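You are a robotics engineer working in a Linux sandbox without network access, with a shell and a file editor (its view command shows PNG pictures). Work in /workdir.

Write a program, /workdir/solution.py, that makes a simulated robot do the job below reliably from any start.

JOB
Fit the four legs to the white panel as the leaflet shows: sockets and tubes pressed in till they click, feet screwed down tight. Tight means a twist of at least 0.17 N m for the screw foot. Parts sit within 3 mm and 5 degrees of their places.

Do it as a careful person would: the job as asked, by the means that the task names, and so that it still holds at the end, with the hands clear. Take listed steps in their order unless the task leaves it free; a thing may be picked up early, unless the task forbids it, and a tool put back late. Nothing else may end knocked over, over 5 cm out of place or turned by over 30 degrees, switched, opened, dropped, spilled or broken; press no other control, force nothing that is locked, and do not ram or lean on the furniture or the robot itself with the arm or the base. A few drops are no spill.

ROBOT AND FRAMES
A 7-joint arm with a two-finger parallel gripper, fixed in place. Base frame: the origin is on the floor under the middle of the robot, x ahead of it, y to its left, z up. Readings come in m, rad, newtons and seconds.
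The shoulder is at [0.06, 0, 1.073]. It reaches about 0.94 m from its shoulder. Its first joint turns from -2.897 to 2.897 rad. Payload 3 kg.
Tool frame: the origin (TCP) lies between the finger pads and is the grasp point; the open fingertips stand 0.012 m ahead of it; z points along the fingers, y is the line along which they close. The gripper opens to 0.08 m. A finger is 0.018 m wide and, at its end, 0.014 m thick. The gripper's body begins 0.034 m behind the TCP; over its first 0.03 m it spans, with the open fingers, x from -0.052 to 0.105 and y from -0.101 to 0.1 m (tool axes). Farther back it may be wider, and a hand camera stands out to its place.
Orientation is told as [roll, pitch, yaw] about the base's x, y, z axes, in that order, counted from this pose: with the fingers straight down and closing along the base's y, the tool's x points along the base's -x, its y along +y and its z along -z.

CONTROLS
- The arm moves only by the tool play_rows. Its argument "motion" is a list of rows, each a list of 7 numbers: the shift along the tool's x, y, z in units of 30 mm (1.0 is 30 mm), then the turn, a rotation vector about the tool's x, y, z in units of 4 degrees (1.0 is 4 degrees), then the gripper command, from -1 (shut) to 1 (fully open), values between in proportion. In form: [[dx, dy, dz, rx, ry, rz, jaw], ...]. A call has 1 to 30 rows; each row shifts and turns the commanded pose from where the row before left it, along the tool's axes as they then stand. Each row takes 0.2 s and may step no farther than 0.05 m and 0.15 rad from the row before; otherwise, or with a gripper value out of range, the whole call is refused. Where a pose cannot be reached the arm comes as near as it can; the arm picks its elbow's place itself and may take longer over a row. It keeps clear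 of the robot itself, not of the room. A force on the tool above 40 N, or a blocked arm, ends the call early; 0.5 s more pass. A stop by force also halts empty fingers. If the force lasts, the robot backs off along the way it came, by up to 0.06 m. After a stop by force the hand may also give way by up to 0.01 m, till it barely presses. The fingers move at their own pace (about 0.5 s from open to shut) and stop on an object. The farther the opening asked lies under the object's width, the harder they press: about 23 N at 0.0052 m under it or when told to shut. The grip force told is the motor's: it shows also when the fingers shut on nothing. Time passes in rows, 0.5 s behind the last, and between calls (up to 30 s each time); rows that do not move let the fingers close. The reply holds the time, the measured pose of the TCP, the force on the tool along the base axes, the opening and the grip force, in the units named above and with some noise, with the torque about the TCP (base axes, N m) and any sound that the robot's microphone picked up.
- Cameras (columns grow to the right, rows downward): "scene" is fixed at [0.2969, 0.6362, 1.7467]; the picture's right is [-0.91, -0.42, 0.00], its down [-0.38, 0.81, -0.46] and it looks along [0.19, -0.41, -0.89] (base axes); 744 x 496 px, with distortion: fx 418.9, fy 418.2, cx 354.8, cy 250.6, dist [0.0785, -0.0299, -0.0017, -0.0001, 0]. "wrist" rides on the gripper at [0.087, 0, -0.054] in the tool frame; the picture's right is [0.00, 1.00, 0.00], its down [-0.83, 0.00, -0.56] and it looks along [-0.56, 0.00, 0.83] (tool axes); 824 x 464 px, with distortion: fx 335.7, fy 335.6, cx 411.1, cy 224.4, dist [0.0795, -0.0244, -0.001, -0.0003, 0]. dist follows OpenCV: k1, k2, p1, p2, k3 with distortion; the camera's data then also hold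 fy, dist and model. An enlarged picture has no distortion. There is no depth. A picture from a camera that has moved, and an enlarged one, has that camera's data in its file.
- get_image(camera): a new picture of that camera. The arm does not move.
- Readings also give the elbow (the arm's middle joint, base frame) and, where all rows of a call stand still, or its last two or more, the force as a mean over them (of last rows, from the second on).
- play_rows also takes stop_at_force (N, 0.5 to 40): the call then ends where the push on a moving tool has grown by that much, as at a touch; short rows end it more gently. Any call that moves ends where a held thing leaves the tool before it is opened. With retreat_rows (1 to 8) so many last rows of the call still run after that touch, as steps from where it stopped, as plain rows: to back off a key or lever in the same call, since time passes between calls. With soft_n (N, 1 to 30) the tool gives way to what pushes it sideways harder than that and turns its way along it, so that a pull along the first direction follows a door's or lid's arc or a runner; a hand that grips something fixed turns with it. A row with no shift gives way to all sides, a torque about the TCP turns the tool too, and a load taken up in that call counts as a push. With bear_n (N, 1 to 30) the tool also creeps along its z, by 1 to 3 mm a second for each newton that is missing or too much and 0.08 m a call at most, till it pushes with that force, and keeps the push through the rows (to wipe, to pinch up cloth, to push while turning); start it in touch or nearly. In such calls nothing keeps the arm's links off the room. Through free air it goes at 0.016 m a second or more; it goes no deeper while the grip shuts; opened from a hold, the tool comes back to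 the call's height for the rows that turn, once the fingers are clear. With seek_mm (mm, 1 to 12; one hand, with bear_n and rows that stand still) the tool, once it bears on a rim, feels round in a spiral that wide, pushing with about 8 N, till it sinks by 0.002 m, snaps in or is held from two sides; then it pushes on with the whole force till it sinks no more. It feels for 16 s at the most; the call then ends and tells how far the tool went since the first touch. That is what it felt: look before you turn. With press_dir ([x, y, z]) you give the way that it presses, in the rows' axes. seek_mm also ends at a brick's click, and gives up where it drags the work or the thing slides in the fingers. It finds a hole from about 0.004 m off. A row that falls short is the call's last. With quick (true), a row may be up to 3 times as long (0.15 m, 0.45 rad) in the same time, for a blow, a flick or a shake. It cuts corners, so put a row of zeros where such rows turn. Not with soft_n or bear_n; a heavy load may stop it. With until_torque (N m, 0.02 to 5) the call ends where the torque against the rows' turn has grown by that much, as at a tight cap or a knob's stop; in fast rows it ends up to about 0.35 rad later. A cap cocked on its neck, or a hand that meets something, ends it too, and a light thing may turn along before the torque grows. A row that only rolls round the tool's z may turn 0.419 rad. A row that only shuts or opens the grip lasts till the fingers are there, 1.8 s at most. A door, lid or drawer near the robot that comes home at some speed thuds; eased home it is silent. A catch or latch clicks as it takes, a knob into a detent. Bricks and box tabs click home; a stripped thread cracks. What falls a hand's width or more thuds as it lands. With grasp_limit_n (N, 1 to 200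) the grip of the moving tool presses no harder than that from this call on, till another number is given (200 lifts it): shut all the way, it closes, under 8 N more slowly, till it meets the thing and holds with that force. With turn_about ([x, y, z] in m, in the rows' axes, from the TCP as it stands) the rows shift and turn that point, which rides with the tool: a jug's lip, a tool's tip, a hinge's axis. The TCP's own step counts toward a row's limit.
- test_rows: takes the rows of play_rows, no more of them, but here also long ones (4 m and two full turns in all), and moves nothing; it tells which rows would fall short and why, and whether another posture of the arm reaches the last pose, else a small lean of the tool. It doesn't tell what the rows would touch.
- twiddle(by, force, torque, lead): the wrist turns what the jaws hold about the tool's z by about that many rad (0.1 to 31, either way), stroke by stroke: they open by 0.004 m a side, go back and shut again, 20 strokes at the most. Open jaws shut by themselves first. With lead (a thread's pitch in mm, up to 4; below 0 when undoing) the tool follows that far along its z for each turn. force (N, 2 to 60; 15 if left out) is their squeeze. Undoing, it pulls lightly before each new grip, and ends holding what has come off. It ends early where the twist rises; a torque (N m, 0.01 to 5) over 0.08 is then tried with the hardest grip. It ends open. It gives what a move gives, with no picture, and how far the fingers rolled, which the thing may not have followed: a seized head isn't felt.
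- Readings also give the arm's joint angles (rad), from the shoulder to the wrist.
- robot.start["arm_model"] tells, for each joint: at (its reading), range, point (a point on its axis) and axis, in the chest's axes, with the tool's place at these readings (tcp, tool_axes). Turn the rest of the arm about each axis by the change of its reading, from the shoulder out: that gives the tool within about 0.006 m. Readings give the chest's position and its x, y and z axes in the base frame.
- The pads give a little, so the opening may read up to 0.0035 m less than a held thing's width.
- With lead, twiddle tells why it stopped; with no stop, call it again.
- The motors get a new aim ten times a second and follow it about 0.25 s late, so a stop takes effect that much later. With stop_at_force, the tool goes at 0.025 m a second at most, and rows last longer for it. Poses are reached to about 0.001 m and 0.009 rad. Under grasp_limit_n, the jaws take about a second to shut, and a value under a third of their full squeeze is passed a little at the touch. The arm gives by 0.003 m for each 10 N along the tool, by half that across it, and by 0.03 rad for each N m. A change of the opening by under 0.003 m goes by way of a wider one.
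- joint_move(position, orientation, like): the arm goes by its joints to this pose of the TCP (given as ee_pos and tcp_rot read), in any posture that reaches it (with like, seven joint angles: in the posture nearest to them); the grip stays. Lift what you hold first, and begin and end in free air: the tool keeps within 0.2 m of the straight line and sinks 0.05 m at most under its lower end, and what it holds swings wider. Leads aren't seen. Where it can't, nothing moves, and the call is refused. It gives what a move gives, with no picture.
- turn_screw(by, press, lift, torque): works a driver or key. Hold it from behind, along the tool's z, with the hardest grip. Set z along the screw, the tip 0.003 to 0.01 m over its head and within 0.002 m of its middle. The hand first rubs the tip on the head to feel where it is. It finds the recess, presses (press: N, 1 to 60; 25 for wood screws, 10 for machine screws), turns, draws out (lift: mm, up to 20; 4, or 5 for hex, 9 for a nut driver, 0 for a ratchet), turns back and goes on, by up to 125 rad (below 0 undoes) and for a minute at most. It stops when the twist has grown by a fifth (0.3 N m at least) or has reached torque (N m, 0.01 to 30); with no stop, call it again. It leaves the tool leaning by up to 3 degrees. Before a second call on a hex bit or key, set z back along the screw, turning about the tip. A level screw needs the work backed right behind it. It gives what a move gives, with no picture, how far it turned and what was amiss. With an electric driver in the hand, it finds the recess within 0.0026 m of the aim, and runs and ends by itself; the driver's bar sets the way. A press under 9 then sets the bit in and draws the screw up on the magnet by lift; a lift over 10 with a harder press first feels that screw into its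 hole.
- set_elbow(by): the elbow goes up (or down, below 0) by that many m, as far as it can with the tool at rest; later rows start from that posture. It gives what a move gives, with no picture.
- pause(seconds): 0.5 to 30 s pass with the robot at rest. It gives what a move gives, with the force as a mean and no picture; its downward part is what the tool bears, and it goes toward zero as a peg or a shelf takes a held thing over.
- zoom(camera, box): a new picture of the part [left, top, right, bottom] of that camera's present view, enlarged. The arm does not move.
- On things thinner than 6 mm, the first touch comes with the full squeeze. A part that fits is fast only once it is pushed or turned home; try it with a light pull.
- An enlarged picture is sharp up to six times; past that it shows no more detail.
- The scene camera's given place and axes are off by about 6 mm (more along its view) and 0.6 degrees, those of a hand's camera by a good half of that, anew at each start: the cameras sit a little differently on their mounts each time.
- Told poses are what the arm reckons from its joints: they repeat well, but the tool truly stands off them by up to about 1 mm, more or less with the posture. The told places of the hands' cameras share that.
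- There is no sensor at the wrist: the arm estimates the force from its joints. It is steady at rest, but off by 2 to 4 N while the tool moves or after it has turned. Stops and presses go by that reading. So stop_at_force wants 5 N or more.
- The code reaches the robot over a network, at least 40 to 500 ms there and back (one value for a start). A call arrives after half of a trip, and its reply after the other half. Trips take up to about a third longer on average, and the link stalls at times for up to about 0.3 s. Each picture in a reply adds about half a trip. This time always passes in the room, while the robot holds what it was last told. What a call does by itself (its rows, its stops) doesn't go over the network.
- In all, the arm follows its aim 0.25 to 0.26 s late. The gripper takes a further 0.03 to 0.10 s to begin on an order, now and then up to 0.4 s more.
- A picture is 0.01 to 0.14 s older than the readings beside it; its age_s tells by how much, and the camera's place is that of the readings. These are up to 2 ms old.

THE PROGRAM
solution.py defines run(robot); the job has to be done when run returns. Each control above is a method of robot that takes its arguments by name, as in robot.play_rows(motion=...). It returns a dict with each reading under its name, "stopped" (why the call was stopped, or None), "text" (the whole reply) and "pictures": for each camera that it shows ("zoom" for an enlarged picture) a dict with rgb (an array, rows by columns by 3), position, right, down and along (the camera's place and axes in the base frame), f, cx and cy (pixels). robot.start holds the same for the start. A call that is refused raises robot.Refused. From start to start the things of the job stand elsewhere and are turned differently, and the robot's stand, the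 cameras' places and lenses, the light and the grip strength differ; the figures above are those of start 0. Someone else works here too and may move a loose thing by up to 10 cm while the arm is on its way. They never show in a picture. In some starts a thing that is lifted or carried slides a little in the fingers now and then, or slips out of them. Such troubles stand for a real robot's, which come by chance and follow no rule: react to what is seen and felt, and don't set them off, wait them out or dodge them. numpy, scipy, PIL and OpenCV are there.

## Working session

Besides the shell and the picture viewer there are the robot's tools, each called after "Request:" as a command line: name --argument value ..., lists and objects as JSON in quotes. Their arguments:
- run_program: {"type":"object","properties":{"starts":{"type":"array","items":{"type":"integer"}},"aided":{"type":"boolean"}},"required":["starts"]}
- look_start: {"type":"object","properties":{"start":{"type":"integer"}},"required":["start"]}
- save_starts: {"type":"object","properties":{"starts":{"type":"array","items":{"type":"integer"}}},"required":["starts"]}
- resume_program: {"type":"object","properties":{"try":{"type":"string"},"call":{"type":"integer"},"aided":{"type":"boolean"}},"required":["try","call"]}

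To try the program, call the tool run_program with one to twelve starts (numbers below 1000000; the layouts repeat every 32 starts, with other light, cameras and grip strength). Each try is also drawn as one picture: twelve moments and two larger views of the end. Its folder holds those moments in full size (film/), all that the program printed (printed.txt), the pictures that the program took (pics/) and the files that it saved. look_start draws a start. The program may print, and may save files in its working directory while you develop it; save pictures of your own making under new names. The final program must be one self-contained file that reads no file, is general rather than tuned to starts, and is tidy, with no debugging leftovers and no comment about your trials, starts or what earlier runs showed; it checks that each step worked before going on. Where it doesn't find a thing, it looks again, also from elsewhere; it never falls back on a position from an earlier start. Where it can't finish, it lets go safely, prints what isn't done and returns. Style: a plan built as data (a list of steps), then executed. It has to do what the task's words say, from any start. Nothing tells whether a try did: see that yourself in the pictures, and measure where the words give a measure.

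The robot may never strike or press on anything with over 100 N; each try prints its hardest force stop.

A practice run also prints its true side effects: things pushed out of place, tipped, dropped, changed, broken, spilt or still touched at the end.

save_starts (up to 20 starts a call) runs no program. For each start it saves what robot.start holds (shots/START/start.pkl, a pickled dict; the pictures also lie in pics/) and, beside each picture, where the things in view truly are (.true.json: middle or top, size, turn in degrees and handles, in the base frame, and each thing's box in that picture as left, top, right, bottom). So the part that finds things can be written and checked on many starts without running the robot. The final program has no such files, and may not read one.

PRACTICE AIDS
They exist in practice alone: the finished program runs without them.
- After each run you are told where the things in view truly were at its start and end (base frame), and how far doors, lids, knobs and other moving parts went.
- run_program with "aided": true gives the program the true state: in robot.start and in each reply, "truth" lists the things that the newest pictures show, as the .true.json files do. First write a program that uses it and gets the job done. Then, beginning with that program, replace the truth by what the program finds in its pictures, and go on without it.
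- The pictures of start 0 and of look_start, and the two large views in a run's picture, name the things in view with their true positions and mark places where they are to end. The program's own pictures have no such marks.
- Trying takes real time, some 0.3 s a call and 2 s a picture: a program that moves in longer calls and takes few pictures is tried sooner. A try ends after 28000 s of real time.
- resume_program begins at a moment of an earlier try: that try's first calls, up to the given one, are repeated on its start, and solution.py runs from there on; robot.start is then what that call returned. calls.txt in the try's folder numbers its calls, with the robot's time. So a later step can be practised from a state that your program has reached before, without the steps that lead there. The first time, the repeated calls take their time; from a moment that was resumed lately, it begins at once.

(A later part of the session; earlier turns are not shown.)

```bash
cd /workdir && cat src/d_room.py src/e_job.py
```

```text
# ------------------------------------------------------------------ room for the hand

HAND_BOXES = np.array([[[-0.024, -0.102, -0.11], [0.024, 0.102, -0.034]],
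                       [[-0.053, -0.02, -0.11], [0.113, 0.02, -0.046]],
                       [[-0.055, -0.055, -0.30], [0.055, 0.055, -0.10]]])
FINGER_BOXES = np.array([[[-0.0095, 0, -0.012], [0.0095, 0.016, 0.013]],
                         [[-0.011, 0.005, -0.04], [0.011, 0.027, -0.012]]])
BOX_CORNERS = np.array(list(itertools.product((False, True), repeat=3)))
MOST_STRETCH = 0.7155


def skin(thing):
    """Points all over a thing."""
    if thing.kind is LEAFLET:
        face = np.linspace(np.linspace(SHEET[0], SHEET[1], 36), np.linspace(SHEET[3], SHEET[2], 36), 25)
        props = np.linspace(face[:, [0, -1]], face[:, [0, -1]] * [0, 1, 0] + [0.0965, 0, 0], 12)
        return thing.place(np.concatenate([face.reshape(-1, 3), props.reshape(-1, 3)]))
    return thing.place(np.concatenate([
        np.linspace(low[::2], high[::2], 2 + int((high[0, 2] - low[0, 2]) / 0.012)).reshape(-1, 3)
        for low, high in (np.split(corners, 2) for corners in thing.kind.solids)]))


class Room:
    """Tells how near the hand, and what it holds, come to the things on the bench."""

    def __init__(self, panel, things):
        self.panel = panel
        edge = np.linspace(SQUARE, np.roll(SQUARE, 1, axis=0), 36).reshape(-1, 2)
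        jig = panel_points(panel, edge * (PANEL_HALF + 0.02)) - 0.006 * UP
        self.points = np.concatenate([panel_points(panel, edge * PANEL_HALF), jig] + [skin(t) for t in things])

    def floor(self, points):
        local = (points - at_height(self.panel, 0)) @ turn(self.panel[2] * UP)
        return np.where((abs(local[..., :2]) < PANEL_HALF).all(axis=-1), PANEL_Z, TABLE_Z)

    def gap(self, pose, opening, held=None):
        left = FINGER_BOXES + [0, opening / 2, 0]
        boxes = [HAND_BOXES, left, np.sort(left * [1, -1, 1], axis=1)]
        corners = np.concatenate([np.where(BOX_CORNERS, high, low) for low, high in np.concatenate(boxes)])
        corners = corners @ pose.axes.T + pose.p
        least = (corners[:, 2] - self.floor(corners)).min() + 0.004
        local = (self.points[apart(self.points, pose.p) < 0.28] - pose.p) @ pose.axes
        frames = [(local, np.concatenate(boxes))]
        if held:
            shape = np.concatenate(held.kind.solids)
            frames.append(((local - held.p) @ held.axes, np.array([[shape.min(axis=0), shape.max(axis=0)]])))
        for points, limits in frames:
            outside = np.maximum(np.maximum(limits[:, :1] - points, points - limits[:, 1:]), 0)
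            least = min(least, np.sqrt((outside ** 2).sum(axis=2).min(initial=1)))
        return least

    def way_gap(self, poses, opening, held=None, enough=0.0):
        least = 1.0
        for a, b in zip(poses, poses[1:]):
            length = np.linalg.norm(b.p - a.p) + 0.11 * (abs(b.yaw - a.yaw) + np.linalg.norm(b.lean - a.lean))
            for share in np.linspace(0, 1, 2 + int(length / 0.02)):
                pose = a.toward(b, share)
                least = min(least, self.gap(pose, opening, held) if stretch(pose) < MOST_STRETCH + 0.002 else -1)
                if least <= enough:
                    return least
        return least

    def route(self, start, goal, opening, held=None):
        """Poses that lead up, across and down to the goal, no higher than the things between ask for."""
        def drawn_in(pose):
            return pose.shifted(min(0, 0.55 - apart(pose.p, SHOULDER)) * heading(bearing(pose.p)))

        best, widest = None, 0.003
        wanted = min(0.02, min(self.gap(pose, opening, held) for pose in (start, goal)) - 0.002)
        for z in max(start.p[2], goal.p[2]) + np.arange(0, 0.25, 0.025):
            a, b = start.at(z), goal.at(z)
            for way in ([a, b], [a, drawn_in(a), b], [a, drawn_in(b), b], [a, drawn_in(a), drawn_in(b), b]):
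                gap = self.way_gap(way, opening, held, widest)
                if gap > widest:
                    best, widest = way + [goal], gap
                    if gap >= wanted:
                        return best
        if best is None:
            raise Failure("there is no clear way for the hand")
        return best


# ------------------------------------------------------------------ the job

GRIP_HEIGHT = {SOCKET: 0.029, TUBE: 0.086, FOOT: 0.027}
GRIP_WIDTH = {SOCKET: 0.0407, TUBE: 0.0266, FOOT: 0.048}
SEAT_HEIGHT = {SOCKET: -0.010, TUBE: 0.005, FOOT: 0.077}    # of the part's underside over the panel
MOUTH_HEIGHT = {SOCKET: 0.0, TUBE: 0.026, FOOT: 0.093}      # where it first meets its counterpart
SPIN_RANGE = (-1.85, 3.4)                                   # of the hand's yaw against the arm's bearing
PITCH = 0.003
THREAD_TURNS = 3


def yaws_at(p, yaw, period):
    """All yaws a whole number of periods from the given one that the wrist can take at that place."""
    low, high = bearing(p) + np.array(SPIN_RANGE)
    return np.arange(low + (yaw - low) % period, high, period)


@dataclass
class Leg:
    p: np.ndarray
    parts: dict = field(default_factory=dict)
    turned: float = 0.0


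class Job:
    def __init__(self, robot):
        self.robot = robot
        self.arm = Arm(robot)
        self.mount = np.zeros(6)
        self.panel = self.bench = self.leaflet = None
        self.legs, self.loose = [], []
        self.held = None        # the part in the fingers, in the tool's frame

    # -------------------------------------------------------------- looking

    def look(self):
        view = View(self.robot.get_image(camera="wrist")["pictures"]["wrist"], self.mount)
        view.hand, view.width = self.arm.measured(), self.arm.width
        return view if self.bench is None else prepare(view, self.bench, view.hand, view.width)

    def look_from_above(self, angle, distance):
        lean = np.interp(distance, [0.5, 0.66], [-0.3, -0.15]) * heading(angle)
        self.go(self.arm.aim.at(max(self.arm.aim.p[2], 1.05)),
                Pose(at_height(SHOULDER + distance * heading(angle), 1.13), angle, lean), rest=2)
        return self.look()

    def sweep(self, shift=0.0):
        stations = [(0.66, 0.44), (0.5, 0.66), (0, 0.6), (-0.5, 0.66), (-0.66, 0.44), (0, 0.44)]
        return [self.look_from_above(bearing(self.panel) + angle + shift, distance) for angle, distance in stations]

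    def survey(self):
        """Find the panel, calibrate the hand's camera on its holes, and find the leaflet and the parts."""
        self.arm.grip(0.08)
        for angle in np.radians([0, -35, 35, -70, 70]):
            self.panel = find_panel([self.look_from_above(angle, 0.5)])
            if self.panel is not None:
                break
        else:
            raise Failure("the panel was not found")
        views, close = self.sweep(), []
        for k, spin in ((2, 0.4), (1, 1.9), (3, -0.4), (0, -1.4)):
            self.go(Pose(panel_points(self.panel, LEG_PLACES[k] * [0.7, 1]) + 0.13 * UP, self.panel[2] + spin), rest=3)
            close.append(self.look())
        self.mount, self.panel, miss = calibrate(views + close, self.panel)
        log('calibrated', self.mount, self.panel, miss)  #DBG
        if miss > 0.6:
            raise Failure("the holes do not fit the panel's pattern")
        self.bench = bench_colour(views, self.panel)
        self.legs = [Leg(p) for p in panel_points(self.panel, LEG_PLACES)]
        self.take_stock([prepare(view, self.bench, view.hand, view.width) for view in views])

    def take_stock(self, views):
        self.leaflet = find_leaflet(views, self.panel)
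        if self.leaflet is None:
            raise Failure("the leaflet, which the hand must keep clear of, was not found")
        self.loose = find_standing(views, self.open_places(panel_points(self.panel, grid([0.05, 0], [0.34, 0.7], 0.005))))
        log('stock', self.leaflet.p, [(t.kind.name, *t.p[:2].round(3).tolist(), round(float(t.score), 2)) for t in self.loose])  #DBG

    def open_places(self, places):
        """Those places that are neither under the panel nor under or behind the leaflet."""
        local = (at_height(places, TABLE_Z) - self.leaflet.p) @ self.leaflet.axes
        beside = (local[:, 0] < SHEET[0, 0] - 0.01) | (abs(local[:, 1]) > SHEET[1, 1] + 0.01)
        return places[beside & (self.room().floor(at_height(places, 0)) == TABLE_Z)]

    def fitted(self):
        return [part for leg in self.legs for part in leg.parts.values()]

    def room(self, without=()):
        return Room(self.panel, [t for t in self.loose + self.fitted() + [self.leaflet] if t not in without])

    def all_in_place(self, view):
        """Whether the view shows no bare bench where a loose thing should be."""
        for thing in self.loose + [self.leaflet]:
            pixels = view.project(thing.place(thing.kind.within))
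            pixels = pixels[visible(view, pixels)]
            if len(pixels) > 8 and sample(view.plain, pixels).mean() < 0.6:
                log('missing', thing.kind.name, thing.p)  #DBG
                return False
        return True

    # -------------------------------------------------------------- moving

    def check_hold(self):
        if self.held and self.arm.width < 0.015:
            kind, self.held = self.held.kind, None
            raise Failure(f"the {kind.name} slipped out of the fingers")

    def go(self, *goals, **options):
        stopped = self.arm.move(*goals, **options)
        self.check_hold()
        if stopped:
            raise Failure(f"the arm stopped on its way ({stopped})")

    def travel(self, goal):
        opening = self.arm.width if self.held else max(self.arm.width, self.arm.opening)
        self.go(*self.room().route(self.arm.aim, goal, opening, self.held), step=0.035 if self.held else 0.045)
        self.arm.settle(goal)
        self.go(goal, rest=2)

    def feel(self, goal, force, step=0.002):
        """Go slowly toward the goal; tells whether something was touched."""
        stopped = self.arm.move(goal, step=step, stop_at_force=force)
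        self.check_hold()
        return bool(stopped)

    def heard(self):
        sounds, self.arm.sounds = self.arm.sounds, []
        return sounds

    # -------------------------------------------------------------- picking up

    def grasps(self, part):
        """Ways to take an upright part: (cost, pose, opening)."""
        room, ways = self.room(without=[part]), []
        opening = GRIP_WIDTH[part.kind] + 0.016
        for tilt in (0, 0.2, 0.35, 0.5, 0.65, 0.8, 0.95):
            rise = 0 if part.kind is FOOT else max(0.0, 0.013 * (np.cos(tilt) - 1) + 0.009 * np.sin(tilt))
            p = part.p + (GRIP_HEIGHT[part.kind] + rise) * UP
            for yaw, sign in itertools.product(yaws_at(p, part.yaw, np.pi / 12), (1, -1) if tilt else (1,)):
                pose = Pose(p, yaw, sign * tilt * heading(yaw))
                if stretch(pose) > MOST_STRETCH or pose.lean @ heading(bearing(p)) < tilt - 0.4:
                    continue
                gap = room.way_gap([pose, pose.shifted(0.08 * UP)], opening, enough=0.003)
                if gap > 0.003:
                    askew = abs(wrap(yaw - part.yaw, np.pi / 2)) if part.kind is SOCKET else 0
                    cost = (2 * tilt + 150 * max(0, 0.015 - gap) + 50 * max(0, stretch(pose) - 0.695)
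                            + 0.3 * askew + 0.08 * abs(yaw - bearing(p)))
                    ways.append((cost, pose, opening))
            if ways and min(way[0] for way in ways) < 2 * tilt + 0.3:
                break
        return ways

    def pick(self, kind):
        arm = self.arm
        ways = [(*way, part) for part in self.loose if part.kind is kind for way in self.grasps(part)]
        if not ways:
            raise Failure(f"no {kind.name} was found within reach")
        cost, pose, opening, part = min(ways, key=lambda way: way[0])
        log('pick', kind.name, part.p, 'yaw', pose.yaw, 'lean', pose.lean, 'cost', cost, 'stretch', stretch(pose))  #DBG
        arm.opening = opening
        self.travel(pose.shifted(0.08 * UP))
        for height in (0.028, 0):
            view = self.look()
            seen, support = fit(part, [view], ON_BENCH if kind is SOCKET else ON_BENCH[:2])
            log('  seen', (seen.p - part.p) * 1000, np.degrees(seen.yaw - part.yaw), support)  #DBG
            if support < 0.4 or not self.all_in_place(view):
                raise Failure("the parts are no longer where they were")
            pose = pose.shifted(seen.p - part.p)
            part.p, part.axes = seen.p, seen.axes
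            if self.feel(pose.shifted(height * UP), 8, step=0.005):
                raise Failure(f"the hand met something on its way down to a {kind.name}")
        arm.grip(0, rows=3)
        if abs(arm.width - GRIP_WIDTH[kind]) > 0.004:
            arm.grip(opening)
            raise Failure(f"the fingers did not close on the {kind.name}")
        hand = arm.measured()
        self.loose.remove(part)
        self.held = Thing(kind, (part.p - hand.p) @ hand.axes * [1, 0, 1], hand.axes.T @ part.axes)
        self.go(pose.shifted(0.04 * UP), step=0.01)

    # -------------------------------------------------------------- fitting

    def holding_pose(self, p, yaw):
        """The tool pose near that yaw that holds the part upright at p; a socket also square with the panel."""
        upright = pose_from(p, self.held.axes.T, yaw)
        spin = yaw - upright.yaw
        if self.held.kind is SOCKET:
            spin -= wrap(spin - self.panel[2], np.pi / 2)
        axes = turn(spin * UP) @ upright.axes
        return pose_from(p - axes @ self.held.p, axes, yaw)

    def viewing_pose(self, seated):
        """Where the camera shows the held part with its place in front of it."""
        kind = self.held.kind
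        return seated.shifted((MOUTH_HEIGHT[kind] - SEAT_HEIGHT[kind] + 0.025) * UP + 0.04 * heading(seated.yaw))

    def best_yaw(self, leg):
        room, ways = self.room(without=leg.parts.values()), []
        for yaw in yaws_at(leg.p, self.panel[2], np.pi / 8):
            pose = self.holding_pose(leg.p + SEAT_HEIGHT[self.held.kind] * UP, yaw)
            above = self.viewing_pose(pose)
            spin = pose.yaw - bearing(leg.p)
            gap = room.way_gap([pose, pose.at(above.p[2]), above], self.arm.width + 0.016)
            if gap > 0.004 and SPIN_RANGE[0] < spin < SPIN_RANGE[1]:
                inward = heading(pose.yaw) @ (at_height(self.panel, PANEL_Z) - leg.p)
                awkward = np.linalg.norm(pose.lean) - pose.lean @ heading(bearing(leg.p))
                ways.append((150 * max(0, 0.02 - gap) - 4 * inward + 0.15 * abs(spin) + 4 * awkward, pose.yaw))
        if not ways:
            raise Failure("there is no room for the hand at the leg")
        return min(ways)[1]

    def check_held(self, leg):
        """See how the part sits in the fingers and, for a socket, just where its holes are."""
        view, kind = self.look(), self.held.kind
        hand = view.hand
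        if kind is SOCKET:
            holes = leg.p + at_height(PEGS, 0) @ turn(self.panel[2] * UP).T
            spots = dark_spots(view)
            if len(spots):
                offsets = (view.on_plane(spots, PANEL_Z) - holes[:, None]).reshape(-1, 3)
                offsets = offsets[apart(offsets, [0, 0]) < 0.004]
                log('  holes', (offsets[:, :2] * 1000).T)  #DBG
                if len(offsets) >= 2:
                    leg.p = leg.p + offsets.mean(axis=0)
        for part in self.fitted() + self.loose:
            for corners in part.kind.solids:
                if view.depth(part.place(corners)).min() > 0.02:
                    cv2.fillConvexPoly(view.free, cv2.convexHull(view.project(part.place(corners)).astype(np.int32)), 0)
        part = Thing(kind, hand.p + hand.axes @ self.held.p, hand.axes @ self.held.axes)
        x, y, z = hand.axes.T
        none = np.zeros(3)
        freedom = [np.r_[0.002 * x, none], np.r_[0.0001 * y, none], np.r_[0.002 * z, none],
                   np.r_[none, 0.003 * x], np.r_[none, 0.06 * y]]
        if kind is SOCKET:
            freedom.append(np.r_[none, 0.05 * part.axes[:, 2]])
        part, support = fit(part, [view], np.array(freedom), (0.005, 0.003, 0.0015, 0.001), hand.p)
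        seen = Thing(kind, (part.p - hand.p) @ hand.axes, hand.axes.T @ part.axes)
        log('  in hand', seen.p * 1000, (seen.p - self.held.p) * 1000, np.degrees(Rotation.from_matrix(seen.axes @ self.held.axes.T).as_rotvec()), support)  #DBG
        if support > 0.4:
            self.held = seen

    def underside(self):
        hand = self.arm.measured()
        return hand.p + hand.axes @ self.held.p

    def insert(self, kind, leg, short_by, force):
        """Fetch a part and lower it into its place, till it is short_by from its seat or meets that force."""
        if not self.held:
            self.pick(kind)
        yaw = self.best_yaw(leg)
        depth = MOUTH_HEIGHT[kind] - SEAT_HEIGHT[kind]
        self.travel(self.viewing_pose(self.holding_pose(leg.p + SEAT_HEIGHT[kind] * UP, yaw)))
        self.check_held(leg)
        seated = self.holding_pose(leg.p + SEAT_HEIGHT[kind] * UP, yaw)
        self.go(seated.shifted((depth + 0.02) * UP), seated.shifted((depth + 0.008) * UP), step=0.01, rest=1)
        log('  over', (self.underside() - leg.p) * 1000, 'yaw', seated.yaw, seated.lean)  #DBG
        self.feel(seated.shifted(short_by * UP), force, step=0.0015)
        left = self.underside()[2] - PANEL_Z - SEAT_HEIGHT[kind]
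        log('  in', (self.underside() - leg.p) * 1000, 'left', left, self.arm.sounds)  #DBG
        if left > depth - 0.004:
            self.go(self.arm.aim.shifted(0.02 * UP), step=0.005)
            raise Failure(f"the {kind.name} did not go in")
        leg.parts[kind] = Thing(kind, leg.p + SEAT_HEIGHT[kind] * UP, turn(self.panel[2] * UP))

    def let_go(self):
        self.held = None
        self.arm.grip(self.arm.width + 0.012)
        self.go(self.arm.aim.shifted(0.04 * UP), step=0.01)

    def upright_over(self, leg, height, opening):
        """A pose with the fingers straight down over the leg that has room, near the present yaw."""
        room = self.room(without=leg.parts.values())
        return min((Pose(leg.p + height * UP, yaw) for yaw in yaws_at(leg.p, self.arm.aim.yaw, np.pi / 8)),
                   key=lambda pose: 0.1 * abs(pose.yaw - self.arm.aim.yaw) - 100 * min(room.gap(pose, opening), 0.015))

    def press(self, touch, force):
        """Press along the fingers, from just short of the pose of first touch; tells whether it clicked."""
        along = touch.axes[:, 2]
        self.feel(touch.shifted(-0.003 * along), 8, step=0.005)
        self.go(self.arm.aim, rest=2)
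        idle = self.arm.force
        for depth in np.arange(-0.001, 0.008, 0.001):
            self.go(touch.shifted(depth * along), rest=2)
            log('  press', round(depth * 1000), (self.arm.p - touch.p) * 1000, self.arm.force - idle, self.arm.sounds)  #DBG
            if self.arm.sounds or (idle - self.arm.force) @ along > force:
                break
        self.go(touch.shifted(-0.035 * along), step=0.01)
        return "snap" in self.arm.sounds

    def fit_socket(self, number):
        leg = self.legs[number]
        self.heard()
        self.insert(SOCKET, leg, -0.004, 8)
        self.let_go()
        if self.heard()[-1:] != ["snap"]:
            self.reseat(leg)

    def fit_tube(self, number):
        leg = self.legs[number]
        if TUBE not in leg.parts:
            self.insert(TUBE, leg, 0.005, 6)
            self.let_go()
        if "pop" in self.heard():
            self.reseat(leg)
        self.arm.opening = 0.031
        touch = self.upright_over(leg, SEAT_HEIGHT[FOOT] + 0.014, self.arm.opening)
        self.travel(touch.shifted(0.03 * UP))
        clicked = self.press(touch, 8)
        if "pop" in self.heard():
            self.reseat(leg)
        if not clicked:
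            raise Failure("the tube did not click")

    def reseat(self, leg):
        """Press the socket home with one fingertip on a corner of its plate."""
        room, ways = self.room(without=[leg.parts[SOCKET]]), []
        for corner, tilt, side in itertools.product(range(4), (0.3, 0.45), (1, -1)):
            angle = self.panel[2] + np.pi / 4 + corner * np.pi / 2
            for yaw in yaws_at(leg.p, angle, 2 * np.pi):
                pose = Pose(leg.p + 0.004 * UP - 0.032 * heading(angle), yaw, tilt * heading(angle))
                pose = pose.shifted(-pose.axes @ [0, side * 0.047, 0.012])
                back = pose.shifted(-0.15 * pose.axes[:, 2])
                ways.append((min(room.way_gap([pose, back], 0.08), 0.01) + 0.002 * pose.lean @ heading(bearing(leg.p)), pose, back))
        gap, pose, back = max(ways, key=lambda way: way[0])
        log('reseat', gap)  #DBG
        if gap < 0.001:
            raise Failure("there is no room to press the socket home")
        self.arm.opening = 0.08
        self.travel(back)
        self.heard()
        self.press(pose, 10)
        self.go(back, step=0.02)
        if self.heard()[-1:] != ["snap"]:
            raise Failure("the socket did not click")

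    def put_foot(self, number):
        leg = self.legs[number]
        self.insert(FOOT, leg, THREAD_TURNS * PITCH + 0.0025, 6)
        self.let_go()
        if "pop" in self.heard():
            self.reseat(leg)

    def screw_foot(self, number):
        leg, arm = self.legs[number], self.arm

        def on_head(yaw, turned):
            rise = max(0.0, PITCH * (THREAD_TURNS - turned / (2 * np.pi)))
            return Pose(leg.p + (SEAT_HEIGHT[FOOT] + GRIP_HEIGHT[FOOT] + rise) * UP, yaw)

        first = bearing(leg.p) + 2.9
        arm.opening = 0.06
        self.travel(on_head(first, leg.turned).shifted(0.035 * UP))
        for _ in range(7):
            start = on_head(first, leg.turned)
            self.go(start, step=0.005, rest=2)
            arm.grip(0.051)
            idle = arm.force
            log('  at', (arm.p - start.p) * 1000)  #DBG
            arm.grip(0, squeeze=3, rows=3)
            log('  g3', (arm.p - start.p) * 1000, arm.force - idle, arm.width, arm.sounds)  #DBG
            arm.grip(0, squeeze=12, rows=3)
            log('  g12', (arm.p - start.p) * 1000, arm.force - idle, arm.width, arm.sounds)  #DBG
            stopped = arm.move(on_head(first - 4.2, leg.turned + 4.2), until_torque=0.28)
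            leg.turned += first - arm.aim.yaw
            log('  turned', leg.turned, (arm.p - leg.p) * 1000, arm.force - idle, arm.reply['moment'], arm.width, arm.sounds, stopped)  #DBG
            arm.grip(0.06)
            if "pop" in self.heard():
                self.go(arm.aim.shifted(0.04 * UP))
                self.reseat(leg)
                arm.opening = 0.06
                self.travel(on_head(first, leg.turned).shifted(0.035 * UP))
            elif stopped:
                break
        self.go(arm.aim.shifted(0.04 * UP))

    def stand_clear(self):
        self.look_from_above(bearing(self.panel), 0.5)

    def recover(self):
        if not self.held and self.bench is not None:
            self.arm.opening = 0.08
            self.take_stock(self.sweep())


PLAN = ([("find the panel and the parts", Job.survey)]
        + [(f"press in socket {k + 1}", Job.fit_socket, k) for k in (1, 2, 0, 3)]
        + [(f"press in tube {k + 1}", Job.fit_tube, k) for k in (0, 3, 1, 2)]
        + [step for k in (0, 3, 1, 2) for step in ((f"put on foot {k + 1}", Job.put_foot, k),
                                                   (f"screw down foot {k + 1}", Job.screw_foot, k))]
        + [("take the hand away", Job.stand_clear)])


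def run(robot):
    job = Job(robot)
    DEBUG['job'] = job  #DBG
    for name, action, *arguments in PLAN:
        for attempt in range(3):
            try:
                log('==', name)  #DBG
                if attempt:
                    job.recover()
                action(job, *arguments)
                break
            except (Failure, robot.Refused) as trouble:
                print(f"{name}: {trouble}")
        else:
            break
    print(' ' * 3000)  #DBG
```

```bash
cd /workdir && cat src/f_debug.py src/x_screw.py tmp/e.py; cat tmp/last.sh; ls tries* runs* 2>/dev/null | head -80
```

```text
DEBUG = {'calls': 0}  #DBG
def log(*a):  #DBG
    f = lambda x: np.array2string(x, precision=4 if abs(x).max(initial=0) < 1.2 and x.size != 3 else (3 if abs(x).max(initial=0) < 1.2 else 1), suppress_small=True, max_line_width=200).replace('\n', '') if isinstance(x, np.ndarray) else ('%.4g' % x if isinstance(x, float) else str(x))  #DBG
    print('%.1f' % DEBUG['job'].arm.reply['t'] if 'job' in DEBUG else '', ' '.join(' '.join(f(x).split()) if not isinstance(x, str) else x for x in a))  #DBG
def setup(robot, xy=(0.67639, 0.17726)):
    job = Job(robot); DEBUG['job'] = job
    job.panel = np.array([0.596, 0.05, 0.0005]); job.leaflet = Thing(LEAFLET, np.array([0.863, 0.114, 0.74]), turn(0.035 * UP))
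    job.legs = [Leg(p) for p in panel_points(job.panel, LEG_PLACES)]
    leg = job.legs[0]; leg.p = at_height(xy, PANEL_Z)
    for l in job.legs:
        for k in (SOCKET, TUBE) + ((FOOT,) if l is leg else ()): l.parts[k] = Thing(k, l.p + SEAT_HEIGHT[k] * UP)
    return job, job.arm, leg
def truth(job, leg):
    r = job.robot.zoom(camera='wrist', box=[300, 150, 520, 400])
    return [(t['name'][-4:], t['yaw'], t['foot_top_z'][1]) for t in r['truth'] if apart(t['centre'], leg.p) < 0.03]
def on_head(leg, yaw, turned, extra=0):
    return Pose(leg.p + (0.104 + extra + max(0.0, PITCH * (3 - turned / (2 * np.pi)))) * UP, yaw)
def centre(job, leg, z, yaws):
    job.mount = np.array([-0.0004, 0.0017, -0.0047, -0.0033, -0.0018, 0.0014]); job.bench = np.array([107., 96, 81])
    LEG = Kind('leg', [s + h * UP for k, h in ((SOCKET, -0.01), (TUBE, 0.005), (FOOT, z - 0.032 - PANEL_Z)) for s in k.solids[:3 if k is TUBE else 2]], FOOT.within + 0.08 * UP, None, None)
    out = []
    for yaw in yaws:
        job.go(Pose(at_height(leg.p, z + 0.03), yaw), rest=3)
        v = job.look()
        for part in job.fitted():
            if part.kind is not FOOT:
                for c in part.kind.solids[:2]:
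                    if part.kind is SOCKET: cv2.fillConvexPoly(v.free, cv2.convexHull(v.project(part.place(c)).astype(np.int32)), 0)
        t, s = fit(Thing(FOOT, at_height(leg.p, z - 0.032)), [v], np.diag([.002, .002, .0001, 0, 0, 0])[:3], (0.003, 0.0015, 0.001))
        log('centre', yaw, (t.p - leg.p)[:2] * 1000, s); out.append(t.p)
    return np.mean(out, axis=0)
def land(job, goal, tol=0.00015):
    arm = job.arm; bias = np.zeros(3)
    for k in range(6):
        g = goal.shifted(bias)
        job.go(replace(g, yaw=g.yaw + 0.1), g, spin=0.05, rest=2)
        e = at_height(arm.p - goal.p, 0); log('  land', e[:2] * 1000, arm.reply['tcp_rot'])
        if np.linalg.norm(e) < tol: break
        bias -= 0.7 * e
def run(robot):
    job, arm, leg = setup(robot)
    b = bearing(leg.p); arm.opening = 0.08
    job.travel(Pose(at_height(leg.p, 0.906), b - 1.5))
    c = centre(job, leg, 0.876, b + np.array([-1.5, 0.07, 1.64, 3.21]))
    log('mean', (c - leg.p)[:2] * 1000); leg.p = at_height(c, PANEL_Z)
    arm.opening = 0.056
    start = on_head(leg, b + 0.8, 0)
    job.go(start.at(0.906)); job.go(start, step=0.005); land(job, start)
    arm.grip(0, squeeze=2, rows=5); log('grip', (arm.p - start.p) * 1000, arm.sounds)
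    for k in range(3):
        r = robot.twiddle(by=2.5, force=4, lead=3); arm.note(r); print(r['text'][-420:].replace('\n', ' | ')); log((arm.p - leg.p) * 1000, r['tcp_rot'], truth(job, leg))
        if arm.sounds: break
    print(' ' * 3000)
d=$(ls -d /workdir/runs/* | tail -1); echo $d; sed -E 's/the commanded pose now.*//' $d/printed.txt | grep -v "^ *$"
runs:
003_start1
004_start1
005_start1
006_start1
007_start1
008_start1
009_start1
010_start1
011_start1
012_start1
013_start1
014_start1
015_start1
016_start1
017_start1
018_start1
019_start1
020_start1
021_start1
022_start1
023_start1
024_start1
025_start1
026_start0
026_start6
027_start0
027_start1
027_start10
027_start11
027_start2
027_start3
027_start4
027_start5
027_start6
027_start7
027_start8
027_start9
028_start1
029_start1
030_start1
031_start1
032_start1
```

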